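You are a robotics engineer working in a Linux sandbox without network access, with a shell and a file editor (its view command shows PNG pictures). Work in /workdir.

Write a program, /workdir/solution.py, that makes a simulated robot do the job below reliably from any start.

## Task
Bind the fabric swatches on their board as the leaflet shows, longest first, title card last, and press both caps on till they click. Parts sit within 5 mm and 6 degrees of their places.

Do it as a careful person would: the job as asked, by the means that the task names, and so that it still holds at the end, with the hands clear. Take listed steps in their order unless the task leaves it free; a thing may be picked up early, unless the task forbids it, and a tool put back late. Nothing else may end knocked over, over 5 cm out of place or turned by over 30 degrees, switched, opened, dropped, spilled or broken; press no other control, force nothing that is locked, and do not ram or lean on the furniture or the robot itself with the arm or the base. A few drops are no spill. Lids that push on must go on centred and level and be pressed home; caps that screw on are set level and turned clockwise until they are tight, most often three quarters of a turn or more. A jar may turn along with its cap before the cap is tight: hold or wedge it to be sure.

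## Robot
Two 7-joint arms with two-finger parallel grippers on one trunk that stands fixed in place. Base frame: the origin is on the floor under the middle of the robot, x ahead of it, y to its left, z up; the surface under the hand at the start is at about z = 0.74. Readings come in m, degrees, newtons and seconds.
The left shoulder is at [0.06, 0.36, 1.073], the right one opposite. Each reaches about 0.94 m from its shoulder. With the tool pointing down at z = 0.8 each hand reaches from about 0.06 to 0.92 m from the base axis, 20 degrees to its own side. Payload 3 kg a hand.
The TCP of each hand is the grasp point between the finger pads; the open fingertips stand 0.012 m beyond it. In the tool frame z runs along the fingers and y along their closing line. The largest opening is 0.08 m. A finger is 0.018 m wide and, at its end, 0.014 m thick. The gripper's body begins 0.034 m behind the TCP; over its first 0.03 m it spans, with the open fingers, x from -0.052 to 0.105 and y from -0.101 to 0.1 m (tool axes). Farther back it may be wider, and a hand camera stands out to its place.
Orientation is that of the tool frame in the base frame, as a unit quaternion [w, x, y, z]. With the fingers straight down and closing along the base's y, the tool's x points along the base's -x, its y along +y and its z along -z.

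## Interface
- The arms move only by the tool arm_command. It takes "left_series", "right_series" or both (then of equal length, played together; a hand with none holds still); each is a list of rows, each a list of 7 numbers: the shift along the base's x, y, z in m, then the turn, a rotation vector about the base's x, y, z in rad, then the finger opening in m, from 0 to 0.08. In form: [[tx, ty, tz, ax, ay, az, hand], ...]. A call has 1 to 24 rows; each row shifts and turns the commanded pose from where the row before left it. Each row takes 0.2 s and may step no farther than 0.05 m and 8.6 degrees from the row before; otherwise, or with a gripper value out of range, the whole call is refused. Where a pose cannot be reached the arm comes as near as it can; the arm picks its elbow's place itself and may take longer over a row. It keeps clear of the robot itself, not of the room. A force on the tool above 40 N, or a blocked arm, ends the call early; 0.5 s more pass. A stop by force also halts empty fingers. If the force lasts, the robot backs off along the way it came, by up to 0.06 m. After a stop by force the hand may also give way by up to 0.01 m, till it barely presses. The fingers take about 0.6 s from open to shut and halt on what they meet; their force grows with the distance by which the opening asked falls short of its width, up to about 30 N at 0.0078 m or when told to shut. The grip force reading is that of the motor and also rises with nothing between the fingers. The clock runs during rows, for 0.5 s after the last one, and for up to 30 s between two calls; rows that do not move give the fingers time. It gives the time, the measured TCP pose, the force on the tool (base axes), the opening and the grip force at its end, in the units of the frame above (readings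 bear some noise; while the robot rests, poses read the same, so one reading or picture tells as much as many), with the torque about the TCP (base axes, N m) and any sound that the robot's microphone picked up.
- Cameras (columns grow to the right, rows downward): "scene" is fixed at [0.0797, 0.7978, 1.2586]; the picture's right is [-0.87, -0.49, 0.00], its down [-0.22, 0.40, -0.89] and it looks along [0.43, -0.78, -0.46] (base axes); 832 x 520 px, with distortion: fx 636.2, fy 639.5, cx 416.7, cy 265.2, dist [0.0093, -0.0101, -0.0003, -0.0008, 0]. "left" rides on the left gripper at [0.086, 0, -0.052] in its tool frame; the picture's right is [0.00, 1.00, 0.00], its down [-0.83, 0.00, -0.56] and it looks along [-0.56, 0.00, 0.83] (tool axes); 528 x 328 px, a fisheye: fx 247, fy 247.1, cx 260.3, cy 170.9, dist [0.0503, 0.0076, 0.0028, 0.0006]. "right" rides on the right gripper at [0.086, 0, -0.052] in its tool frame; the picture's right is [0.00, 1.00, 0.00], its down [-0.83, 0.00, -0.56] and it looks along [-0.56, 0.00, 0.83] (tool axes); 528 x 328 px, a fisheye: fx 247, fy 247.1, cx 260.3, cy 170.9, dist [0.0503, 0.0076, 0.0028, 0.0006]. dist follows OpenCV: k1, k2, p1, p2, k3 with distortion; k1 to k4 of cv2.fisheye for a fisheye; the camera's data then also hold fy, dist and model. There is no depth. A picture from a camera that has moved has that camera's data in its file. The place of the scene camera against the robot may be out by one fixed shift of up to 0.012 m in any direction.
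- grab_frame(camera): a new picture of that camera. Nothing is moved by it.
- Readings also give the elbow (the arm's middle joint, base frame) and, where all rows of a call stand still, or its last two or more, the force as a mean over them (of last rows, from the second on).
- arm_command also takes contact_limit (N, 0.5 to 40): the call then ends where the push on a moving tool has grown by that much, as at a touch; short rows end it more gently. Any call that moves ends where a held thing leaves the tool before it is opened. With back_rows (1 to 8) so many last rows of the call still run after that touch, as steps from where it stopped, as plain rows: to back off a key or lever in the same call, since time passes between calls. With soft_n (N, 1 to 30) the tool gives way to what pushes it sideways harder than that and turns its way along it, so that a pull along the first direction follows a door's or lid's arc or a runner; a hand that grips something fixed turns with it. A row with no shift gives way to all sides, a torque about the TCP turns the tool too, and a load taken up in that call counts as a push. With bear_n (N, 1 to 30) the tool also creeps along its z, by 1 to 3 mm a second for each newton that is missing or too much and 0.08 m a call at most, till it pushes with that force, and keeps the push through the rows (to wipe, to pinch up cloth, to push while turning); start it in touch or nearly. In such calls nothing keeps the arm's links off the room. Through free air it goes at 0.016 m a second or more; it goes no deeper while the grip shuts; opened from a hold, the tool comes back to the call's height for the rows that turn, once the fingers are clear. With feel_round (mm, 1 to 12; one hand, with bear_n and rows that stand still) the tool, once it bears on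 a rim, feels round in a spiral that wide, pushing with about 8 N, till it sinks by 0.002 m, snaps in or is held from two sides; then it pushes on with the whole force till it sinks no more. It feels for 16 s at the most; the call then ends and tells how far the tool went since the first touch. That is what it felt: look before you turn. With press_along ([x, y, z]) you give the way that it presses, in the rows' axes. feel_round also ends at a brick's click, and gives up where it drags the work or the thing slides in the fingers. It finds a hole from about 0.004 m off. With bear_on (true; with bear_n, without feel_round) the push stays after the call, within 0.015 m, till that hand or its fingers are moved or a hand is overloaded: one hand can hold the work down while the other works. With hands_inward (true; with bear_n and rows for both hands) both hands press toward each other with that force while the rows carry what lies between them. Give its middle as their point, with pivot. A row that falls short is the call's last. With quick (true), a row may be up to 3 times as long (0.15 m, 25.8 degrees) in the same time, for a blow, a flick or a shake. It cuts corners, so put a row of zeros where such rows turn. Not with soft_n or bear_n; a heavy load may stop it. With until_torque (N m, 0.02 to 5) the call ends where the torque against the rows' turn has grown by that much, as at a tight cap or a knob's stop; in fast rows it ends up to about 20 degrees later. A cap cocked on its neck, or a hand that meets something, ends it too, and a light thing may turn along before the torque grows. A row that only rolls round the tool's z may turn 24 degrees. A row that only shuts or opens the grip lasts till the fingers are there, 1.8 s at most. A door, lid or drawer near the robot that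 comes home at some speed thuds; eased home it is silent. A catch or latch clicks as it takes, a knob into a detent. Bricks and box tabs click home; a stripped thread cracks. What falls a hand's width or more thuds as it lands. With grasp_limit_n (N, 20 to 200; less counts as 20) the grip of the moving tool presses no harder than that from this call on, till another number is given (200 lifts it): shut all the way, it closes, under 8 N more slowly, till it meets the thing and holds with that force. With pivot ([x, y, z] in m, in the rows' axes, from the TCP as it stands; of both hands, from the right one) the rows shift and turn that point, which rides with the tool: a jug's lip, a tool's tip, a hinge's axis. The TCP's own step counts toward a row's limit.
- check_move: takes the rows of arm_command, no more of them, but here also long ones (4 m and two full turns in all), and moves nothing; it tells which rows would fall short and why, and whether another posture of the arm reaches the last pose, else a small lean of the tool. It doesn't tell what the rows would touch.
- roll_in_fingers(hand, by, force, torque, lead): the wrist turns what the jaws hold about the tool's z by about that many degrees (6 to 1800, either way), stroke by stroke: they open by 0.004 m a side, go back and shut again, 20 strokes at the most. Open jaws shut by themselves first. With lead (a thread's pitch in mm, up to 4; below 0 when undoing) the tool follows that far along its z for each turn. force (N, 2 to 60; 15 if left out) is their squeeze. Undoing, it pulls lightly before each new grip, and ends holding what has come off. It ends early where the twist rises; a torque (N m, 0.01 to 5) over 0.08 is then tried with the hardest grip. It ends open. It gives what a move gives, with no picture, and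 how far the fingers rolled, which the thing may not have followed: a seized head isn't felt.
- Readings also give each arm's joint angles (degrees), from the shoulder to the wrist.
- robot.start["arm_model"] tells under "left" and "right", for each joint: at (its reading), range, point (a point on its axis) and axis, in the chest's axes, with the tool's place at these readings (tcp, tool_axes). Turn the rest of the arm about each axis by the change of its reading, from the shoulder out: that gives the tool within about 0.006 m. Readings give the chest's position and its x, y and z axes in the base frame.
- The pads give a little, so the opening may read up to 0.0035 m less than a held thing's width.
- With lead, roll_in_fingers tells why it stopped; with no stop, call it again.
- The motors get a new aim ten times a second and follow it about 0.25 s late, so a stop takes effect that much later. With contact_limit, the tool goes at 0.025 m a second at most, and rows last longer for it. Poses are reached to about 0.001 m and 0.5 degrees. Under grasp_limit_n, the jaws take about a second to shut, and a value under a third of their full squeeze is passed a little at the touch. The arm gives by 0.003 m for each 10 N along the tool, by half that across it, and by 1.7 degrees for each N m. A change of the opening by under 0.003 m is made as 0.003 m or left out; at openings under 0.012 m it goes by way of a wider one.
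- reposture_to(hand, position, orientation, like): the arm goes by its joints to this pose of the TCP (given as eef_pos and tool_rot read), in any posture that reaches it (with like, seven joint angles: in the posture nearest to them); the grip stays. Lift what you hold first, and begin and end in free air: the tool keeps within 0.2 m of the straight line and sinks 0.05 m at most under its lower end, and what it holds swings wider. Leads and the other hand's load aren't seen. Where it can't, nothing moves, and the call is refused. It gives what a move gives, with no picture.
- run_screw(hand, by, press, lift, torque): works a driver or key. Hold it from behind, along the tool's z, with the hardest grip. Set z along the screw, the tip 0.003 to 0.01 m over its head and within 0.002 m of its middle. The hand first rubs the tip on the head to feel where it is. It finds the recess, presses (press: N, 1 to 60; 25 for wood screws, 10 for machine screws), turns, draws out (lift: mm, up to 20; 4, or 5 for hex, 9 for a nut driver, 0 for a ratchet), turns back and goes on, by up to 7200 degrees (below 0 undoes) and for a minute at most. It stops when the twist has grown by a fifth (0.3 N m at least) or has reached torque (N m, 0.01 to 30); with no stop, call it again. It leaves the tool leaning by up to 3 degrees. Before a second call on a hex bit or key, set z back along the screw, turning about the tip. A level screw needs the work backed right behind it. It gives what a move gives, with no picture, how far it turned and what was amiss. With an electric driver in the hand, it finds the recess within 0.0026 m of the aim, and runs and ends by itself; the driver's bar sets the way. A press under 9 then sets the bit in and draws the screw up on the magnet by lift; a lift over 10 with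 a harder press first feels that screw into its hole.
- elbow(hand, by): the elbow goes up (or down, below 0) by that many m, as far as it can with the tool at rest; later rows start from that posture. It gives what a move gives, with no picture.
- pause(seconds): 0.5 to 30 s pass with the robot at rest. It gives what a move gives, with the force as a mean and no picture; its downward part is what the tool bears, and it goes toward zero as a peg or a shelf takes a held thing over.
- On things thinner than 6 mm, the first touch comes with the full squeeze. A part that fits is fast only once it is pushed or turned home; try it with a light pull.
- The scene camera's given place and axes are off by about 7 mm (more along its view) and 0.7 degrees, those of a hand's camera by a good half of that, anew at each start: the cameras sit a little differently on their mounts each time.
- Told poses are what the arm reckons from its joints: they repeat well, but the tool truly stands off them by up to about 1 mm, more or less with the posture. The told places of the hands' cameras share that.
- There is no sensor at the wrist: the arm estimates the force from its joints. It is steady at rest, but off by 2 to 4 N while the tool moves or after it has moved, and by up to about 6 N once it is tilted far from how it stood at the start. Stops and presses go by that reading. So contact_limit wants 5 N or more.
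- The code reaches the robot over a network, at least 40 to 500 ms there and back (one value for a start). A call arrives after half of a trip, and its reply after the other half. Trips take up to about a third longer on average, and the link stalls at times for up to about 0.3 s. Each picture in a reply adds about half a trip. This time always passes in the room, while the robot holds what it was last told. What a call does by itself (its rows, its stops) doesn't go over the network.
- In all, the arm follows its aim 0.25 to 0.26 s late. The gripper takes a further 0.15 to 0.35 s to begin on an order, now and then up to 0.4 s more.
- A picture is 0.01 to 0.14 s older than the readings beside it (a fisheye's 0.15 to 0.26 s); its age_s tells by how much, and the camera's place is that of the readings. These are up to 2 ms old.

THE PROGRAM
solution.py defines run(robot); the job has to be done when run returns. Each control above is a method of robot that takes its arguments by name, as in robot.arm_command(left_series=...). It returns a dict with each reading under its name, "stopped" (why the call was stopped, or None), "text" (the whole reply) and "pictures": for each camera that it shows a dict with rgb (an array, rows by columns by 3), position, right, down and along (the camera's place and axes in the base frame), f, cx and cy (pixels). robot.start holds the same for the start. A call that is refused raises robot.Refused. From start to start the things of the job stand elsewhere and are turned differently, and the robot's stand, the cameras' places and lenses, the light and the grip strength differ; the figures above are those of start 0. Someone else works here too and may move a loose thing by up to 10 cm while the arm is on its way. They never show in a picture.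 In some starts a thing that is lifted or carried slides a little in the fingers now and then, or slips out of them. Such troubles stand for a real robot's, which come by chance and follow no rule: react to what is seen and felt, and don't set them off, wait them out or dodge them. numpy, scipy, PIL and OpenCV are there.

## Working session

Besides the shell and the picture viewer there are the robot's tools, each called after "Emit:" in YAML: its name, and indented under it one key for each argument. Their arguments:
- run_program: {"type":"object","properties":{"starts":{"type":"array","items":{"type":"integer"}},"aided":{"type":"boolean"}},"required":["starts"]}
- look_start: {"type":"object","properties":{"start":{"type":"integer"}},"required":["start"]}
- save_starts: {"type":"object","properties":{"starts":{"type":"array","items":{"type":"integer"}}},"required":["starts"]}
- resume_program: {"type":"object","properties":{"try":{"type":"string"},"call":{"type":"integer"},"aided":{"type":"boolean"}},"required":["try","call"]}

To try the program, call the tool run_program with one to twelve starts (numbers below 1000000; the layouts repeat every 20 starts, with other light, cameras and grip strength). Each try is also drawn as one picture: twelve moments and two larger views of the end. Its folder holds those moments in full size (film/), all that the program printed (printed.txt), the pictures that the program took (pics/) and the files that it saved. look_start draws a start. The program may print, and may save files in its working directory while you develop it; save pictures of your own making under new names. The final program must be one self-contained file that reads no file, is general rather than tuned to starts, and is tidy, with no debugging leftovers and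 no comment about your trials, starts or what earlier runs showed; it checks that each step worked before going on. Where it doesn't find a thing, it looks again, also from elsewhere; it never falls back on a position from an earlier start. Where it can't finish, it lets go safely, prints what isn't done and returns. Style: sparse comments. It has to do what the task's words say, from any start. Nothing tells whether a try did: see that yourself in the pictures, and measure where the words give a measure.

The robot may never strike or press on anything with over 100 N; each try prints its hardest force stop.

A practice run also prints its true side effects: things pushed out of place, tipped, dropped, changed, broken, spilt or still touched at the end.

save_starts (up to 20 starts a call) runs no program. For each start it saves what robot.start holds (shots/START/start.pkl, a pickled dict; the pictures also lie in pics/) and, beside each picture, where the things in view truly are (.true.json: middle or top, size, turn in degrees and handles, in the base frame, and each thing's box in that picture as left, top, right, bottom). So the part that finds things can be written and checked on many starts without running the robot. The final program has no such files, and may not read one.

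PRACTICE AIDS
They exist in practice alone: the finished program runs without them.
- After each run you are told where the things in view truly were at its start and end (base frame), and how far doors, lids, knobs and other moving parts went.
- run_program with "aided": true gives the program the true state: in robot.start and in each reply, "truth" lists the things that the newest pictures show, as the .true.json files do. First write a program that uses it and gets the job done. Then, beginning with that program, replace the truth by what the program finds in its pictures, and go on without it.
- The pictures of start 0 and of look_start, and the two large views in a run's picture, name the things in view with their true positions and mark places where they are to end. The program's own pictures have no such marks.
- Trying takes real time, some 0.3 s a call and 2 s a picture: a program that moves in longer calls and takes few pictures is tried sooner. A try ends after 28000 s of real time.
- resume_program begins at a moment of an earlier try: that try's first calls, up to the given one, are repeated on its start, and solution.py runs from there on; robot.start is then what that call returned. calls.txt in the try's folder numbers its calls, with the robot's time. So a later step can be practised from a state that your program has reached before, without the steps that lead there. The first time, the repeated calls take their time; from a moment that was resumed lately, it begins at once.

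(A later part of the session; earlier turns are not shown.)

```bash
cd /workdir/dev; cat p6_scene.py; cat dbg.py inject.py rep.py mk.sh util.py
```

```text
# ---------------------------------------------------------------- the scene

class Scene:
    """Where the things were last seen, and how far the work has got."""

    def __init__(self):
        self.cards, self.tints, self.rests, self.caps = [], [], [], []
        self.board, self.bound, self.capped = None, 0, 0
        self.leaflet = np.inf

    @property
    def card(self):
        """The card whose turn it is."""
        return self.cards[self.bound]

    def lay_out(self, cards, tints):
        """Notes the cards, the rests under them and, right behind the farthest thing, the foot of the leaflet."""
        self.cards, self.tints = cards, tints
        comb = np.vstack([patch(-0.055, 0.055, 0.014, -THICK), patch(-0.009, 0.009, 0.044, SPINE_TOP - ON_REST)])
        self.rests = [card.points(comb + [MARGIN - card.length / 2, 0, 0]) for card in cards]
        self.leaflet = 12 * MM + max(points[:, 0].max() for points in [self.surfaces(), self.card.corners()])

    def surfaces(self, skip=1):
        """Points on the flat things, leaving out so many of the loose cards that come next."""
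        board = self.board
        parts = self.rests + [card.skin() for card in self.cards[self.bound + skip:]]
        parts += [board.points(patch(MARGIN - LENGTHS[i], MARGIN, WIDTH / 2, stack_top(i + 1))) for i in range(self.bound)]
        return np.vstack(parts + [board.points(patch(BOARD_END - BOARD_L, BOARD_END, BOARD_W / 2, BOARD_TOP))])

    def obstacles(self, but=None, posts=(0, 1)):
        """Points on the tops of all things but the card whose turn it is."""
        caps = [cap for cap in self.caps if cap is not but]
        caps += [Cap(at_height(tip, CAP_HOME), turn(0)) for tip in self.board.tips[:self.capped]]
        tips = [self.board.tips[post] + (POST_R + MM) * circle(8) for post in posts]
        return np.vstack([self.surfaces(), *tips] + [cap.skin() for cap in caps])

    def which(self, card):
        """Index of a card that was seen again."""
        return TITLE if card.title else int(np.argmin([np.linalg.norm(card.tint - tint) for tint in self.tints[:TITLE]]))

    def note_board(self, view):
        """Updates the board if it shows; tells whether it stands where it was expected."""
        old, new = self.board, find_board(view, self.bound, self.capped)
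        self.board = new or old
        return new and apart(new.place, old.place) < 0.012 and abs(wrap(new.yaw - old.yaw)) < 8

    def note_cards(self, view):
        """Updates the loose cards that show in the picture; tells whether the next one is among them."""
        seen = {}
        for card in sorted(find_cards(view, self.tints[self.bound:]), key=lambda card: card.support):
            seen[self.which(card)] = card
        if self.bound not in seen:
            card = fit_card(view, self.card, level=self.card.tilt < 1)
            if card.support > 0.7 and self.looks_like_next(view, card):
                seen[self.bound] = card
        for index, card in seen.items():
            if index >= self.bound:
                card.length = LENGTHS[index]
                self.cards[index] = self.come_to_rest(view, card, index == self.bound)
        return self.bound in seen

    def looks_like_next(self, view, card):
        card = copy.copy(card)
        return read_fabric(view, card) > 0.2 and np.argmin([np.linalg.norm(card.tint - t) for t in self.tints]) == self.bound

    def come_to_rest(self, view, card, on_top):
        """A level card is moved along the line of sight to the height of what it seems to lie on."""
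        under = self.surfaces() if on_top else np.empty((0, 3))
        levels = ON_REST, TABLE + THICK, np.max(under[card.gaps(under) < -3 * MM, 2], initial=TABLE) + THICK
        z = min(levels, key=lambda z: abs(z - card.place[2]))
        if card.tilt < 1 and abs(card.place[2] - z) < 5.5 * min(card.grain + 0.1 * MM, MM):
            return card.moved(view.hit(view.project(card.place), z))
        return card

    def shows_card_home(self, view):
        """Whether the next card lies on the posts; the board is updated if it does."""
        board = find_board(view, self.bound + 1) or self.board
        home = at_height(board.place, stack_top(self.bound + 1))
        card = fit_card(view, self.card.moved(home, turn(board.yaw)))
        if card.support > 0.6 and np.linalg.norm(card.place - home) < 3 * MM and self.looks_like_next(view, card):
            self.board = board
            return True
        return False

    def note_caps(self, view):
        """Adds the loose caps that show in the picture, and forgets those that should show and don't."""
        tops, seen = cKDTree(self.surfaces(0)), []
        for pixel in brass_blobs(view):
            ray = np.array([view.hit(pixel, z) for z in np.arange(CAP_HOME, TABLE + CAP_H / 2 - MM, -2 * MM)])
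            resting = np.r_[tops.query(ray - CAP_H / 2 * UP)[0][:-1] < 3 * MM, True]
            cap = best_cap([view], ray[np.argmax(resting)], 6)
            taken = [*self.board.tips[:self.capped], *(other.place for other in seen)]
            if cap.support > 0.45 and cap.place[0] < self.leaflet + 0.05 and all(apart(cap.place, p) > 1.4 * CAP_R for p in taken):
                seen.append(cap)
        self.caps = seen + [cap for cap in self.caps if all(apart(cap.place, new.place) > 1.6 * CAP_R for new in seen)
                            and not (view.sees(cap.place + 3 * CAP_R * circle(8)).all() and view.grain(cap.place) < MM)]


def cards_on_rests(view):
    return [card.moved(view.hit(view.project(card.place), ON_REST)) for card in find_cards(view)]


def group_sightings(views):
    groups = []
    for view in views:
        for card in find_cards(view):
            pixels = view.project(card.points(HOLES))
            place = view.hit(pixels, ON_REST).mean(0)
            near = [group for first, group in groups if apart(first, place) < 0.025]
            if not near:
                groups.append((place, []))
            (near[0] if near else groups[-1][1]).append((view, pixels, 0.25 * card.grain))
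    return [group for _, group in groups]


def rank_cards(sightings):
    """The cards in binding order with their tints, or None if some are missing."""
    groups = []
    for card in sorted(sightings, key=lambda card: card.grain):
        near = [g for g in groups if apart(g[0].place, card.place) < 0.02 and np.linalg.norm(g[0].tint - card.tint) < 0.25]
        if not near:
            groups.append([])
        (near[0] if near else groups[-1]).append(card)
    cost = np.ones((len(LENGTHS), len(groups)))
    for j, group in enumerate(groups):
        lengths = [card.length for card in group if card.length]
        if group[0].title:
            cost[TITLE, j] = 0.01 * group[0].grain
        elif lengths:
            cost[:TITLE, j] = abs(LENGTHS[:TITLE] - np.median(lengths))
    rows, cols = linear_sum_assignment(cost ** 2)
    if len(rows) < len(LENGTHS) or cost[rows, cols].max() > 9 * MM:
        return None
    cards = [Card(groups[j][0].place, groups[j][0].axes, LENGTHS[i], i == TITLE) for i, j in zip(rows, cols)]
    tints = [np.median([card.tint for card in groups[j]], 0) for j in cols]
    if min(np.linalg.norm(a - b) for i, a in enumerate(tints[:TITLE]) for b in tints[:i]) < 0.05:
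        return None
    return cards, tints




import pickle
def log(*a):
    print(*[np.round(x,4) if isinstance(x,(np.ndarray,float)) else x for x in a],file=open('log.txt','a'))
_play=Hand.play
def play(self,rows,**o):
    r=_play(self,rows,**o); L=self.reply; h=self.name
    snd=[l for l in L['text'].split('\n') if l.startswith('heard')]
    st=(L['stopped'] or '').split('): ')[-1][:45]
    log('  play',h[0],len(rows),o or '','->',L[h+'_eef_pos'],'hd %.0f ln %.0f'%(self.winding(self.axes),lean_of(self.axes)),'F',L[h+'_wrist_force'],'op',L[h+'_opening'],'t',L['t'],st and 'STOP '+st,snd or '',[l[:160] for l in L['text'].split('\n') if 'out of reach' in l] or '')
    return r
Hand.play=play
COUNT=[0]; TRUTH=[None]
def look(self,name=''):
    r=self.robot.grab_frame(camera=self.name); self._listen(r)
    d={k:v for k,v in self.reply.items() if k!='pictures'}
    d['pic']=r['pictures'][self.name]; d['cam']=self.name; d['truth']=TRUTH[0]=r.get('truth'); d['error']=self.camera.error.copy(); d['gain']=self.camera.gain.copy()
    f='v%03d%s.pkl'%(COUNT[0],name); COUNT[0]+=1
    pickle.dump(d,open(f,'wb')); log('  look',f)
    v=View(d['pic'],self.camera,self.tcp,self.axes,self.opening); v.truth=d['truth']; v.name=f
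    return v
Hand.look=look
def trace(cls,name,show=None):
    f=getattr(cls,name)
    def g(self,*a,**k):
        r=f(self,*a,**k)
        log(name.upper(),show(self,r,*a,**k) if show else r)
        return r
    setattr(cls,name,g)
def r1(x): return np.round(np.asarray(x,float),1).tolist()
def showheld(h):
    if not h: return None
    return 'pos %s lean %.1f roll %.1f yaw %.1f'%(r1(-h.place@h.axes*1000),lean_of(h.axes.T),np.degrees(h.axes[1,2]),np.degrees(h.axes[1,0]))
def showcard(c):
    s='at %s yaw %.0f pitch %.0f roll %.0f sup %.2f'%(r1(c.place*1000),c.yaw,elevation(c.axes[:,0]),elevation(c.axes[:,1]),c.support)
    for t in TRUTH[0] or []:
        if t['name'] in('fabric swatch','title card') and abs(t['size'][1]-c.length)<0.003:
            s+=' | err %s true tilt %d'%(r1((c.points([MARGIN-c.length/2,0,-THICK/2])-t['centre'])*1000),t['tilt'])
    return s
def showcap(c):
    if not c: return None
    s='at %s dome %.0f/%.0f sup %.2f'%(r1(c.place*1000),heading(c.axes[:,2]),c.tilt,c.support)
    T=[t for t in TRUTH[0] or [] if 'cap' in t['name']]
    if T:
        t=min(T,key=lambda t:apart(t['centre'],c.place)); s+=' | err %s true tilt %d yaw %d'%(r1((c.place-t['centre'])*1000),t['tilt'],t['yaw'])
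    return s
trace(Job,'calibrate',lambda s,r,h,v,a:(h.name,bool(r),np.round(np.degrees(h.camera.error[:3]),2).tolist(),r1(h.camera.error[3:]*1000)))
trace(Job,'plan_card',lambda s,r:'%d %s %s'%(s.scene.bound,r and '%s %s op %s'%(r[0].name,showheld(r[1]),r[2]),showcard(s.scene.card)))
trace(Job,'regard_card',lambda s,r,h:showheld(h.held))
trace(Job,'pick_card'); trace(Job,'thread_card',lambda s,r,h:'HELD' if h.held else ''); trace(Scene,'shows_card_home')
trace(Job,'seek_card',lambda s,r,n:showcard(s.scene.card)); trace(Job,'seek_board'); trace(Job,'drag')
_pd=Job.put_down
def put_down(self,hand):
    if hand.held: log('PUT_DOWN')
    return _pd(self,hand)
Job.put_down=put_down
_park=Hand.park
def park(self,straighten=False):
    if straighten: log('STRAIGHTEN',self.name)
    return _park(self,straighten)
Hand.park=park
_fb=find_board
def find_board(v,c,k=False):
    b=_fb(v,c,k); log('  board',b and (r1(b.place*1000),r1(b.yaw),r1(apart(*b.tips)*1000),r1(rim_match(v,b,c)))); return b
trace(Job,'examine_cap',lambda s,r,c:showcap(r))
trace(Job,'plan_cap',lambda s,r,c:r and '%s hd %.0f lean %.0f op %s off %s'%(r[0].name,r[0].winding(r[2]),lean_of(r[2]),r[3],r1(r[1]*1000)))
trace(Job,'pick_cap')
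trace(Job,'regard_cap',lambda s,r,h:h.held and r1(h.axes@h.held.place@turn(h.winding(h.axes))*1000))
trace(Job,'set_cap'); trace(Job,'press_cap')
_run=run
def run(robot):
    import traceback
    try: _run(robot)
    except Exception:
        log(traceback.format_exc()); raise


CHANCE=0.55
_rng=[None]; _doom={'at':None,'n':{}}
_grasp=Hand.grasp
def grasp(self,thing,force):
    r=_grasp(self,thing,force)
    if _rng[0] is None: _rng[0]=np.random.default_rng(int(abs(np.asarray(self.robot.start['pictures']['left']['rgb'],float).sum())))
    key=getattr(thing,'length','cap'); n=_doom['n'].get(key,0); _doom['at']=None
    if r and _rng[0].random()<(0.75 if key=='cap' else CHANCE) and n<(3 if key=='cap' else 1):
        _doom['n'][key]=n+1; _doom['at']=_rng[0].random(); _doom['calls']=0
    return r
Hand.grasp=grasp
_play2=Hand.play
def play2(self,rows,**o):
    if self.held and _doom['at'] is not None and not o:
        _doom['calls']+=1; u=_doom['at']
        if (_doom['calls']==1 and u<0.12) or (_doom['calls']==2 and u<0.92) or _doom['calls']==3:
            k=int(len(rows)*(_rng[0].random()*0.6 if _doom['calls']==1 else _rng[0].random())); _doom['at']=None
            w=self.held.width+0.012
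            if k>20: _play2(self,rows[:k-3]); rows=rows[k-3:]; k=3
            rows=[list(r) for r in rows[:k+3]]+self.still(2)
            for r in rows[k:]: r[6]=w
            log('INJECTED DROP'); self.held=None
            _play2(self,rows); self.stopped='left the tool'
            return False
    return _play2(self,rows,**o)
Hand.play=play2
import sys,glob,os,re
from collections import Counter
K={'PICK_CARD False':'pickF','HELD':'held','HOME False':'homeF','SEEK_CARD':'seekC','SEEK_BOARD':'seekB','PICK_CAP False':'capF','SET_CAP False':'setF','EXAMINE_CAP None':'exF','out of reach':'oor','STRAIGHTEN':'str','left the':'slip','INJECTED':'inj','PUT_DOWN':'put','DRAG':'drag','Traceback':'TRACE','passed its limit':'40N'}
for r in sorted(glob.glob(f'/workdir/runs/{sys.argv[1]}_start*'),key=lambda r:int(r.split('start')[1])):
    L=open(r+'/log.txt').read().split('\n') if os.path.exists(r+'/log.txt') else []
    P=open(r+'/printed.txt').read().strip().split('\n') if os.path.exists(r+'/printed.txt') else ['']
    c=Counter(); caps=False
    for l in L:
        for k,v in K.items():
            if k in l: c[v]+=1
        caps|=l.startswith('EXAMINE_CAP')
        if "'contact_limit': 7}" in l and 'STOP' in l: c['capmiss' if caps else 'touch7']+=1
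        if "'contact_limit': 9}" in l and 'STOP' in l: c['touch9']+=1
        if re.search(r"'contact_limit': (22|30)}",l): c['hard']+=1
    print(os.path.basename(r),' / '.join(P)[:110],' '.join(f'{k}={v}' for k,v in c.items()))
#!/bin/bash
# mk.sh extra files...: builds solution.py from the parts plus extras
cd /workdir/dev; cat p[0-9]_*.py "$@" > ../solution.py
import sys,glob,pickle,os,json,time
import numpy as np
sys.path.insert(0,'/workdir/dev')
from mont import mont
src=''.join(open(f).read() for f in sorted(glob.glob('/workdir/dev/p[0-9]_*.py')))
open('/tmp/sol.py','w').write(src)
sys.path.insert(0,'/tmp')
from sol import *
def loadview(f,cam):
    d=pickle.load(open(f,'rb')); h=d['cam']; q=d[h+'_tool_rot']
    v=View(d['pic'],cam,np.array(d[h+'_eef_pos']),Rotation.from_quat([q[1],q[2],q[3],q[0]]).as_matrix(),d[h+'_opening'])
    v.truth=d.get('truth'); v.name=f
    return v
def truth(s):
    seen={}
    for c in ['scene','left','right']:
        for t in json.load(open(f'/workdir/shots/{s%20}/pics/000_{c}.true.json'))['things']:
            seen[(t['name'],tuple(t['centre']))]=t
    return list(seen.values())
def tcards(T):
    o=[]
    for t in T:
        if t['name'] in('fabric swatch','title card'):
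            L=t['size'][1];y=t['yaw']+90
            o.append((L,np.array(t['centre'])+turn(y)[:,0]*(L/2-0.013),y))
    return o
SURV=[r for r in sorted(glob.glob('/workdir/runs/00[67]_start*')) if not r.endswith('start4')]
def lv(f):
    d=pickle.load(open(f,'rb')); c=Camera(); c.error=d['error']
    c.gain=d['gain'] if 'gain' in d else (np.exp(np.median(d['casts'],0)).astype(np.float32) if d['casts'] else np.ones(3,np.float32))
    v=loadview(f,c); v.data=d; return v
def zoom(v,centre,pts=(),half=40,k=6,gamma=0.7):
    c=np.round(v.project(np.array(centre))).astype(int)
    im=np.pad(v.rgb,((half,half),(half,half),(0,0)))[c[1]:c[1]+2*half,c[0]:c[0]+2*half]
    im=cv2.resize((255*(im/255)**gamma).astype(np.uint8),None,fx=k,fy=k,interpolation=cv2.INTER_CUBIC)
    for P,col in zip(pts,[(255,0,0),(0,255,0),(0,0,255)]):
        for q in (v.project(np.array(P))-c+half+0.5)*k-0.5: cv2.circle(im,tuple(np.round(q).astype(int)),1,col,-1)
    return im
```

```bash
cd /workdir/dev; sed -n 1,290p p7_job.py
```

```text
# ---------------------------------------------------------------- the job

TRIES = 16
GAP = 1.1 * MM
BITE = 3.4 * MM
DETOUR = 12.0
OPEN_TABLE = np.array([[0.40, -0.40], [0.72, 0.46]])


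class Stuck(Exception):
    pass


class Job:
    def __init__(self, robot):
        self.hands = [Hand(robot, "left"), Hand(robot, "right")]
        self.scene = Scene()
        self.setbacks, self.chance = 0, np.random.default_rng(0)

    def make_room(self, hand):
        for other in self.hands:
            if other is not hand:
                other.park()
        if hand.wound_up:
            hand.park(straighten=True)

    def cheapest(self, options, judge):
        """Cost and outcome of the best option; after setbacks the costs are blurred, so that other ways get their turn."""
        blur, best = 0.6 * np.clip(self.setbacks - 1, 0, 4), (np.inf, None)
        for cost, option in sorted(((cost + blur * self.chance.random(), rest) for cost, *rest in options), key=lambda o: o[0]):
            if cost >= best[0]:
                break
            extra, outcome = judge(*option)
            if cost + extra < best[0]:
                best = cost + extra, outcome
        return best

    # ------------------------------------------------------------ looking

    def overview(self, hand, x, y, z=0.93):
        hand.travel([x, y, z], posture(180, 0))
        return hand.look()

    def calibrate(self, hand, views, attempt):
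        """Looks at one card from several sides to learn how the camera sits on the hand."""
        cards = [card for view in views for card in cards_on_rests(view)]
        if not cards:
            return False
        card = min(cards, key=lambda card: apart(card.place, [0.65, (0.25, 0.1, 0.4)[attempt] * hand.side]))
        for yaw, lean, back, z in ((180, 0, -0.03, 0.0), (90, 10, 0.03, 0.0), (10, 20, 0.06, 0.03), (10, 20, 0.0, 0.0)):
            yaw *= hand.side
            tcp = at_height(card.place, CARRY + z - 0.01) - back * turn(yaw)[:, 0] - [0.03 * (lean == 10), 0, 0]
            hand.travel([min(tcp[0], 0.74), *tcp[1:]], posture(yaw, lean))
            views.append(hand.look())
        for _ in range(2):
            hand.camera.sightings = group_sightings(views)
            miss = hand.camera.calibrate()
        sides = [np.ptp([hand.winding(view.axes) for view, _, _ in group]) for group in hand.camera.sightings]
        return miss < 1.5 * MM and max(sides, default=0) > 80

    def survey(self):
        scene, views, sightings = self.scene, [], []
        for hand in self.hands:
            if views:
                self.make_room(hand)
            for attempt in range(3):
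                own = [self.overview(hand, x, y * hand.side) for x, y in ((0.46, 0.1), (0.46, 0.34), (0.64, 0.32), (0.63, 0.08))]
                for view in own:
                    hand.camera.learn_cast(view)
                if self.calibrate(hand, own, attempt):
                    break
            views += own
        more = [(hand, x, y * hand.side) for hand in self.hands[::-1]
                for x, y in ((0.42, 0.03), (0.54, 0.18), (0.5, 0.44), (0.7, 0.42), (0.72, 0.2), (0.56, 0.0))]
        fresh = list(views)
        while True:
            for view in fresh:
                sightings += cards_on_rests(view)
                board = find_board(view, 0)
                if board and (not scene.board or board.grain < 1.3 * scene.board.grain):
                    scene.board = board
            ranked = rank_cards(sightings)
            if ranked and scene.board:
                break
            if not more:
                raise Stuck("the board was not found" if ranked else "not all of the cards were found")
            hand, x, y = more.pop(0)
            self.make_room(hand)
            fresh = [self.overview(hand, x, y, 0.9)]
            views += fresh
        scene.lay_out(*ranked)
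        for view in views:
            scene.note_caps(view)
        scene.leaflet = max([scene.leaflet] + [cap.place[0] + CAP_R + 12 * MM for cap in scene.caps])
        for hand in self.hands:
            hand.leaflet = scene.leaflet

    def look_at(self, point, height=CARRY - 5 * MM, slant=0.0, hand=None):
        """A picture from above the point, by the nearer hand or by the given one, which then keeps its posture."""
        if hand:
            axes = hand.axes
        else:
            hand = self.hands[int(point[1] < 0)]
            axes = posture(heading(point - hand.shoulder) + 10 * hand.side, 20)
        self.make_room(hand)
        hand.travel(*hand.drawn_in(*hand.lookout(point, axes, height, slant)))
        return hand.look()

    def views_around(self, near, hand=None):
        """Pictures from above a place, then from all round it and, with empty hands, from all over the table."""
        spots = [near + step for step in np.vstack([[0, 0, 0], 0.09 * circle(5)])]
        if not hand:
            spots += sorted(lattice([0.43, 0.61, 0.79], [-0.42, -0.25, -0.08, 0.09, 0.26, 0.43]), key=lambda spot: apart(spot, near))
        for spot in spots:
            yield self.look_at(np.array([np.clip(spot[0], 0.42, self.scene.leaflet - 0.04), spot[1], ON_REST]), 0.89, hand=hand)

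    def seek_board(self, hand):
        """Looks for the board with the loaded hand; failing that, puts the load down and searches the table."""
        scene, old = self.scene, self.scene.board
        for searcher in (hand, None):
            for view in self.views_around(old.place, searcher):
                scene.note_board(view)
                if scene.board is not old:
                    return
            self.put_down(hand)
        raise Stuck("the board was not found again")

    # ------------------------------------------------------------ making room for a good hold

    def put_down(self, hand):
        """Lays what the hand holds on an open spot of the table, as nearly the right way up as the hand allows."""
        if not hand.held:
            return
        held, around, aim = hand.held, self.scene.obstacles(), self.scene.board.yaw
        lean = np.clip(lean_of(held.axes.T), -26, 47)

        def judge(spot, yaw):
            axes = posture(yaw, lean)
            thing = held.carried_by(spot, axes)
            tcp = spot + (max(TABLE - thing.corners()[:, 2].min(), landing((spot, axes), (0, 0), around[:0])) + 1.5 * MM) * UP
            cost = strain(hand.slack((tcp, axes), (at_height(tcp, CARRY), axes))) + abs(wrap(thing.yaw - aim)) / 60 * isinstance(held, Card)
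            if cost == np.inf or thing.corners()[:, 0].min() < OPEN_TABLE[0, 0] - 0.05:
                return np.inf, None
            cost += 6 * ramp(-thing.gaps(around).min(), -0.04, 0) + 6 * (landing((tcp, axes), (0, held.width + 0.025), around) > 0)
            return cost, (tcp, axes)

        spots = lattice(*(np.arange(low, high, 0.02) for low, high in OPEN_TABLE.T), [TABLE])
        spots = spots[cKDTree(around[:, :2]).query(spots[:, :2])[0] > 0.045]
        options = [(apart(spot, hand.tcp) / 0.3 + apart(spot, [0.55, 0]) / 0.3 + abs(yaw - hand.winding(hand.axes)) / 400, spot, yaw)
                   for spot in spots for yaw in hand.side * np.arange(-30, 270, 20)]
        _, pose = self.cheapest(options, judge)
        if pose and hand.travel(at_height(pose[0], CARRY), pose[1]):
            hand.lower(*pose)
        elif hand.held:
            hand.lower(at_height(hand.tcp, TABLE + 0.018), hand.axes)
        hand.set_grip(held.width + 0.012)
        hand.rise()

    def drag(self, thing):
        """Draws a thing that the fingers can't get round into the open, with the shut fingertips on its top."""
        around, skin = self.scene.obstacles(but=thing), thing.skin()
        around = around[thing.gaps(around) < 0.25]
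        in_way = around[(thing.gaps(around) > 0) & (around[:, 2] > thing.corners()[:, 2].min() + 2 * MM)]
        middle = skin.mean(0)

        def judge_pull(step):
            hits = sum(np.sum(thing.gaps(in_way - share * step) < 0) for share in (0.25, 0.5, 0.75, 1))
            goal = (middle + step)[:2]
            outside = np.linalg.norm(goal - np.clip(goal, *OPEN_TABLE)) - np.linalg.norm(middle[:2] - np.clip(middle[:2], *OPEN_TABLE))
            return hits / 15 + 4 * ramp(-thing.gaps(around - step).min(), -0.025, 0.015) + max(outside, 0) / 0.015, step

        def judge_press(hand, axes):
            tcp = middle + landing((middle, axes), (0, 0), skin) * UP
            end = at_height(tcp + step, TABLE + thing.width * isinstance(thing, Cap) + THICK + 0.012)
            poses = [(tcp + share * (end - tcp), axes) for share in (0, 0.5, 1)]
            blocked = max(landing((tcp + share * step, axes), (0, 0.006), around) for share in (0, 0.5, 1)) > 0
            return strain(hand.slack(*poses, (at_height(tcp, CARRY), axes))) + 8 * blocked, (hand, tcp, axes)

        _, step = self.cheapest([(far / 0.05, far * way) for far in (0.03, 0.05, 0.07, 0.1) for way in circle(16)], judge_pull)
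        _, plan = self.cheapest([(abs(lean) / 15 - hand.side * middle[1] + 1, hand, posture(yaw, lean)) for hand in self.hands
                                 for yaw in range(0, 360, 20) for lean in (0, 15, -15, 30)], judge_press)
        if not plan:
            raise Stuck("a part lies out of reach")
        hand, tcp, axes = plan
        self.make_room(hand)
        hand.grip = 0.0
        if hand.travel(at_height(tcp, max(CARRY, tcp[2] + 0.02)), axes) and hand.move(tcp + 0.012 * UP, contact_limit=9):
            hand.move(tcp - 0.008 * UP, step=2 * MM, contact_limit=6)
            hand.move(hand.tcp + step, step=5 * MM, bear_n=6)
        hand.rise()
        hand.set_grip(0.07)
        return thing.place + step

    # ------------------------------------------------------------ cards

    def seek_card(self, near):
        scene = self.scene
        for view in self.views_around(near):
            if scene.note_cards(view):
                scene.note_cards(self.look_at(scene.card.points([-0.01, 0, 0])))
                return
        raise Stuck(f"card {scene.bound + 1} was not found again")

    def board_poses(self, held):
        """Where the hand looks at the posts, hovers over them and lets go of the held card."""
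        scene = self.scene
        spots = [[-0.032, 0, POST_TOP + THICK + 0.02], [0, 0, POST_TOP + THICK + 3 * MM], [0, 0, stack_top(scene.bound + 1) + MM]]
        look, hover, low = (held.tool_pose(scene.board.points(spot), turn(scene.board.yaw)) for spot in spots)
        return look, hover, low

    def threading(self, hand, held, around):
        """The cost of threading the card with that hold, and the height at which the hand has to let go."""
        look, hover, low = self.board_poses(held)
        angles = sight_angles(look, np.vstack([self.scene.board.tips, held.carried_by(*look).points(HOLES)]))
        cost = strain(hand.slack(look, hover, low))
        if cost == np.inf or angles.min() < 3 or angles.max() > 56:
            return np.inf, None
        z = low[0][2] + max(0, landing(low, (WIDTH - 6 * MM, 0.069), around) + MM)
        return (cost + max(0, z - low[0][2] - 8 * MM) / (5 * MM), z) if z < hover[0][2] - 7.5 * MM else (np.inf, None)

    def plan_card(self):
        """The hand, the hold and the opening for the next card; a hold that doesn't suit the board is the last choice."""
        card, around = self.scene.card, self.scene.obstacles()

        def judge(hand, hold, back, opening, margin):
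            tcp, axes = card.points([-back, 0, 2 * MM]), card.axes @ hold
            cost = strain(hand.slack((tcp, axes), (at_height(tcp, CARRY), axes)))
            lift = max(0, landing((tcp, axes), (WIDTH - 2 * MM, opening + 2 * margin), around) + GAP) if cost < np.inf else 1
            if finger_depth(hold) - 2 * MM - lift * card.axes[2, 2] < BITE:
                return np.inf, None
            held = card.held_by(tcp + lift * UP, axes)
            return cost + lift / (1.5 * MM) + min(self.threading(hand, held, around)[0], DETOUR), (hand, held, opening)

        openings = [(0, 0.072, 5 * MM), (0.5, 0.067, 4 * MM), (1.3, 0.063, 3 * MM), (3.5, 0.062, MM)]
        return self.cheapest([(abs(lean - 20) / 30 + abs(back - 35 * MM) / 0.03 + 1.5 * (back < 0.02) + tight + 0.5 - hand.side * card.place[1] + flip / 90,
                               hand, posture(flip, lean), back, opening, margin)
                              for hand in self.hands for flip in (0, 180) for lean in (20, 27, 34, 41, 12, 4, -4, -12)
                              for back in np.array([35, 29, 42, 49, 58, 68, 82, 100, 15, 0]) * MM if back < card.length - 0.021
                              for tight, opening, margin in openings], judge)[1]

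    def pick_card(self, hand, held, opening):
        """Takes the next card by its edges, unless it lies otherwise than was planned for."""
        scene = self.scene
        self.make_room(hand)
        hand.grip = opening
        planned = scene.card
        tcp, axes = held.tool_pose(planned.place, planned.axes)
        if not hand.travel(at_height(tcp, max(CARRY - 0.01, tcp[2] + 0.04)), axes):
            return False
        for last in (False, True):
            view = hand.look()
            scene.note_caps(view)
            if not scene.note_cards(view) and view.sees(scene.card.points(HOLES)).all():
                self.seek_card(planned.place)
                return False
            card = scene.card
            if np.linalg.norm(card.place - planned.place) > 8 * MM or np.linalg.norm(card.axes - planned.axes) > 0.15:
                return False
            tcp, axes = held.tool_pose(card.place, card.axes)
            tcp[2] += max(0, landing((tcp, axes), (opening, opening), np.empty((0, 3))) + GAP)
            if not (hand.lower(tcp, axes) if last else hand.move(tcp + 0.028 * UP, axes, contact_limit=9)):
                break
        else:
            if hand.grasp(card, 20):
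                hand.rise()
                return True
        hand.rise()
        self.seek_card(planned.place)
        return False

    def regard_card(self, hand):
        """A new picture, by which the hold on the card is updated; also tells whether the card sat still."""
        view = hand.look()
        if not hand.held:
            return view, False
        last = hand.load
        best = fit_card(view, last, level=False)
        if best.support < 0.75:
            for pitch in (0, -8, 8, -18, 18, -30, 30):
                for slide in lattice([0, -4 * MM, 4 * MM, -9 * MM, 9 * MM], [0], [0, -4 * MM]):
                    swing = spin(last.axes[:, 1] * np.radians(pitch))
                    guess = last.moved(hand.tcp + swing @ (last.points(slide) - hand.tcp), swing @ last.axes)
                    best = max(best, fit_card(view, guess, level=False), key=lambda card: card.support)
                if best.support > 0.85:
                    break
        best = best if best.support > 0.55 else last
        view.hide(best.corners(1.5 * MM))
        hand.held = best.held_by(*hand.pose)
        return view, np.linalg.norm(best.place - last.place) < 0.9 * MM
```

```bash
cd /workdir/dev; sed -n 290,560p p7_job.py; ls /workdir/runs
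```

```text
    def thread_card(self, hand):
        """Lowers the held card over the posts and lets go; it stays in the hand if that can't be done."""
        scene = self.scene
        self.regard_card(hand)
        for _ in range(6):
            if not hand.held or self.threading(hand, hand.held, scene.obstacles())[0] == np.inf:
                return
            hand.travel(*self.board_poses(hand.held)[0])
            view, _ = self.regard_card(hand)
            if not self.board_is_there(hand, view):
                continue
            for _ in range(3):
                tcp, axes = self.board_poses(hand.held)[1]
                there = hand.move(tcp + 3 * MM * UP, axes) and hand.held and hand.settle(tcp, axes)
                view, steady = self.regard_card(hand)
                if steady or not there or not hand.held:
                    break
            z = self.threading(hand, hand.held, scene.obstacles())[1] if there and steady else None
            if not z or rim_match(view, scene.board, scene.bound) < -0.2:
                continue
            touched = not hand.move(at_height(hand.tcp, z), step=5 * MM, contact_limit=7)
            view, _ = self.regard_card(hand)
            if hand.held and hand.load.place[2] < POST_TOP + 1.5 * MM and rim_match(view, scene.board, scene.bound) > -0.2:
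                if touched:
                    hand.move(hand.tcp + MM * UP)
                hand.set_grip(0.068)
            hand.rise(tcp[2] + 0.01)

    def board_is_there(self, hand, view):
        """Whether the loaded hand's picture shows the board where it was expected; it is sought if it doesn't show."""
        old = self.scene.board
        if not hand.held or self.scene.note_board(view):
            return bool(hand.held)
        if self.scene.board is old:
            self.seek_board(hand)
        return False

    def bind_card(self):
        scene = self.scene
        for self.setbacks in range(TRIES):
            plan = self.plan_card()
            if not plan:
                self.seek_card(self.drag(scene.card))
            elif self.pick_card(*plan):
                hand = plan[0]
                self.thread_card(hand)
                self.put_down(hand)
                near = hand.tcp
                if apart(near, scene.board.place) < 0.1:
                    views = (self.look_at(scene.board.place, CARRY - 0.01, slant, hand) for slant in (15, -10))
                    if any(scene.shows_card_home(view) for view in views):
                        scene.bound += 1
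                        return
                self.seek_card(near)
        raise Stuck(f"card {scene.bound + 1} could not be put on the posts")

    # ------------------------------------------------------------ caps

    def seek_caps(self, near):
        scene, views = self.scene, self.views_around(near)
        while len(scene.caps) < 2 - scene.capped and (view := next(views, None)):
            scene.note_caps(view)
        if not scene.caps:
            raise Stuck("a cap was not found")

    def examine_cap(self, cap):
        """Looks at a cap from three places to see where and how it lies; None if it isn't there."""
        scene, hand = self.scene, self.hands[int(cap.place[1] < 0)]
        views = [self.look_at(cap.place)]
        for aside in (1, -1):
            views.append(self.look_at(cap.place + hand.axes @ [0.02, 0.055 * aside, 0] * [1, 1, 0], hand=hand))
        scene.note_caps(views[0])
        cap = min(scene.caps, key=lambda other: apart(other.place, cap.place), default=None)
        if cap is None or not all(view.sees(cap.place) for view in views):
            return None
        scene.caps.remove(cap)
        cap = best_cap(views, fit_cap(views, cap).place)
        if cap.support < 0.5:
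            return None
        scene.caps.append(cap)
        return cap

    def capping(self, hand, lean):
        """The cost and the tool axes of the best way to put a cap on the next post at that lean."""
        scene = self.scene
        around, tip = scene.obstacles(posts=[1 - scene.capped]), scene.board.tips[scene.capped]

        def judge(axes):
            tcp = at_height(tip, CAP_HOME - CAP_H / 2 + finger_depth(axes) + 1.6 * MM)
            cost = strain(hand.slack((tcp, axes), self.post_lookouts(hand, axes)[0]))
            return (cost + sum(penalty * (landing((tcp, axes), (0.014, opening), around) > 0)
                               for opening, penalty in ((0.025, 20), (0.034, 2))) if cost < np.inf else cost), axes

        bearing = heading(tip - hand.shoulder)
        cost, axes = self.cheapest([(abs(roll - 30) / 300, posture(bearing + roll * hand.side, lean)) for roll in range(-30, 300, 10)], judge)
        return (cost, axes) if cost < 20 else (np.inf, None)

    def post_lookouts(self, hand, axes):
        """Poses from which a hand that holds a cap sees both posts from one side, the better one first."""
        tcp, _ = hand.lookout(self.scene.board.place, axes, CARRY - 5 * MM, 22 - lean_of(axes))
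        return sorted(((tcp + aside * axes[:, 1] * [1, 1, 0], axes) for aside in (0.04, -0.04)), key=lambda pose: -min(hand.slack(pose), 0.04))

    def plan_cap(self, cap):
        """The hand, its pose and its opening for the cap; an overturned one is taken so that leaning the hand rights it."""
        around, dome = self.scene.obstacles(but=cap), cap.axes[:, 2]

        def judge(hand, axes, opening):
            tcp = cap.place + (finger_depth(axes) - CAP_H / 2 + 1.6 * MM) * UP
            cost = strain(hand.slack((tcp, axes), (at_height(tcp, CARRY), axes)))
            lift = max(0, landing((tcp, axes), (0.015, opening + 4 * MM), around) + GAP) if cost < np.inf else 1
            return (cost + lift / MM, (hand, tcp + lift * UP - cap.place, axes, opening)) if lift < 4.5 * MM else (np.inf, None)

        ways = []
        for hand in self.hands:
            if dome[2] > 0.9:
                for lean in (5, 14, 23, 32, -5, -14):
                    cost = abs(lean - 5) / 25 + min(self.capping(hand, lean)[0], DETOUR)
                    ways += [(cost, hand, yaw, lean) for yaw in range(0, 360, 10)]
            elif dome[2] < -0.9:
                ways += [(0, hand, yaw, 40) for yaw in range(0, 360, 10)]
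            else:
                ways += [(less / 10, hand, heading(dome), less - 26) for less in (0, 8, 16)]
                ways += [(less / 10, hand, heading(-dome), 47 - less) for less in (0, 8, 16)]
        return self.cheapest([(cost + tight + 0.5 - hand.side * cap.place[1]
                               + abs(hand.side * (hand.winding(posture(yaw, 0)) - heading(cap.place - hand.shoulder)) - 30) / 300,
                               hand, posture(yaw, lean), opening)
                              for cost, hand, yaw, lean in ways for tight, opening in ((0, 0.034), (1, 0.024))], judge)[1]

    def pick_cap(self, cap, hand, offset, axes, opening):
        """Takes the cap, unless it has been moved."""
        self.make_room(hand)
        hand.grip = opening
        if not hand.travel(*hand.drawn_in(*hand.lookout(cap.place, axes, CARRY, 8))):
            return False
        views = [hand.look()]
        seen = fit_cap(views, cap)
        if seen.support < 0.45:
            return False
        tcp = seen.place + offset
        if not (hand.move(at_height(tcp, hand.tcp[2]), axes) and hand.move(tcp + 0.025 * UP, contact_limit=9)):
            return False
        views.append(hand.look())
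        seen = fit_cap(views, seen)
        if seen.support < 0.45:
            return False
        base = TABLE + CAP_H / 2 if seen.place[2] < TABLE + CAP_H / 2 + 2.5 * MM else seen.place[2]
        if hand.lower(at_height(seen.place, base) + offset, axes) and hand.grasp(seen, 25):
            # The fingers have centred the cap sideways; its apparent height is set so that this picture agrees lengthwise.
            view = hand.look()
            gripped = fit_cap([view], seen)
            ray, ahead = gripped.place - view.place, turn(hand.winding(axes))[:, 0]
            shift = np.clip((seen.place - gripped.place) @ ahead, -1.5 * MM, 1.5 * MM)
            hand.held = gripped.moved(gripped.place + ray * shift / min(ray @ ahead, -0.05)).held_by(*hand.pose)
            self.scene.caps.remove(cap)
        hand.rise()
        return hand.grip == 0

    def regard_cap(self, hand):
        """A new picture, by which the hold on the cap is updated; also tells whether the cap sat still."""
        view = hand.look()
        if not hand.held:
            return view, False
        last = hand.load
        best = max((fit_cap([view], last.moved(last.place - sunk * MM * UP)) for sunk in (0, 3, 6)), key=lambda cap: cap.support)
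        place = view.hit(view.project(best.place), last.place[2])
        away = (last.place - view.place) * [1, 1, 0]
        outward = (place - last.place) @ away / (away @ away)
        if outward * np.linalg.norm(away) < -1.3 * MM:
            place = place - outward * away + outward * (view.place[2] - last.place[2]) * UP
        if best.support > 0.35:
            hand.held = last.moved(place).held_by(*hand.pose)
        return view, np.linalg.norm(hand.load.place - last.place) < 0.8 * MM

    def set_cap(self, hand):
        """Sets the held cap on the next post, presses it till it clicks and lets go; tells whether it is on."""
        scene, lean, misses = self.scene, lean_of(hand.axes), 0
        guesses = np.vstack([[0, 0, 0], 2 * MM * circle(6)[[0, 3, 1, 4, 2, 5]]])
        for attempt in range(10):
            axes = self.capping(hand, lean)[1]
            if not hand.held or axes is None or misses == len(guesses):
                break
            hand.travel(*self.post_lookouts(hand, axes)[(attempt - misses) % 2])
            view, _ = self.regard_cap(hand)
            if not self.board_is_there(hand, view):
                continue
            aim = scene.board.tips[scene.capped] + (CAP_H / 2 + 3 * MM) * UP + turn(hand.winding(axes)) @ guesses[misses]
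            for _ in range(3):
                tcp = aim - axes @ hand.held.place
                there = hand.move(tcp + 3 * MM * UP, axes) and hand.held and hand.settle(tcp, axes)
                view, steady = self.regard_cap(hand)
                if steady or not there or not hand.held:
                    break
            if not there or not steady or rim_match(view, scene.board, scene.bound) < -0.2:
                continue
            hand.heard = ""
            hand.move(hand.tcp + (CAP_HOME + 4 * MM - aim[2]) * UP, step=3 * MM, contact_limit=7)
            if hand.held and hand.load.place[2] < CAP_HOME + 6.5 * MM:
                return self.press_cap(hand)
            misses += 1
        return False

    def press_cap(self, hand):
        scene = self.scene
        for force in (14, 22, 30):
            hand.move(hand.tcp - 0.014 * UP, step=3 * MM, contact_limit=force)
            clicked = "snap" in hand.heard or "click" in hand.heard
            if clicked or not hand.stopped or not hand.held:
                break
        hand.set_grip(0.025)
        post = scene.board.tips[scene.capped]
        view = self.look_at(post, slant=15, hand=hand)
        covered = shows_cap(view, post[None])[0] and not find_board(view, scene.bound, scene.capped)
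        if covered and not clicked:
            print("A cap sits on its post and was pressed hard, but no click was heard.")
        return clicked or covered

    def fit_cap_on(self):
        scene = self.scene
        near = scene.board.place
        for self.setbacks in range(TRIES):
            self.seek_caps(near)
            choice = sorted(scene.caps, key=lambda cap: apart(cap.place, scene.board.place))
            cap = self.examine_cap(choice[self.setbacks // 6 % len(choice)])
            if not cap:
                continue
            plan = self.plan_cap(cap)
            if not plan:
                near = self.drag(cap)
                scene.caps.remove(cap)
            elif self.pick_cap(cap, *plan):
                hand = plan[0]
                if cap.tilt < 20 and self.set_cap(hand):
                    scene.capped += 1
                    return
                self.put_down(hand)
                near = hand.tcp
        raise Stuck("a cap could not be put on its post")

    def finish(self, refusal):
        """Lays down what is still held and takes both hands out of the way."""
        for hand in sorted(self.hands, key=lambda hand: hand.held is None):
            try:
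                self.put_down(hand)
                hand.park()
            except refusal as reason:
                print(f"The {hand.name} hand could not be parked: {reason}")


def run(robot):
    job = Job(robot)
    try:
        job.survey()
        while job.scene.bound < len(LENGTHS):
            job.bind_card()
        while job.scene.capped < 2:
            job.fit_cap_on()
        print("Done: all cards are bound and both caps are on.")
    except (Stuck, robot.Refused) as trouble:
        print(f"Not done: {trouble}; {job.scene.bound} of 8 cards and {job.scene.capped} of 2 caps are on.")
    finally:
        job.finish(robot.Refused)
002_start4
003_start4
004_start4
005_start4
006_start0
006_start1
006_start10
006_start2
006_start3
006_start5
006_start6
006_start7
006_start8
006_start9
007_start12
007_start15
007_start16
007_start19
007_start4
008_start1
009_start1
010_start1
011_start1
012_start1
013_start1
014_start0
014_start2
014_start3
014_start4
015_start0
015_start2
015_start3
015_start4
015_start5
015_start6
015_start7
015_start8
016_start1
016_start10
016_start11
016_start12
016_start13
016_start14
016_start15
016_start16
016_start17
016_start18
016_start19
016_start9
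017_start1
017_start12
017_start15
017_start16
017_start19
017_start9
```

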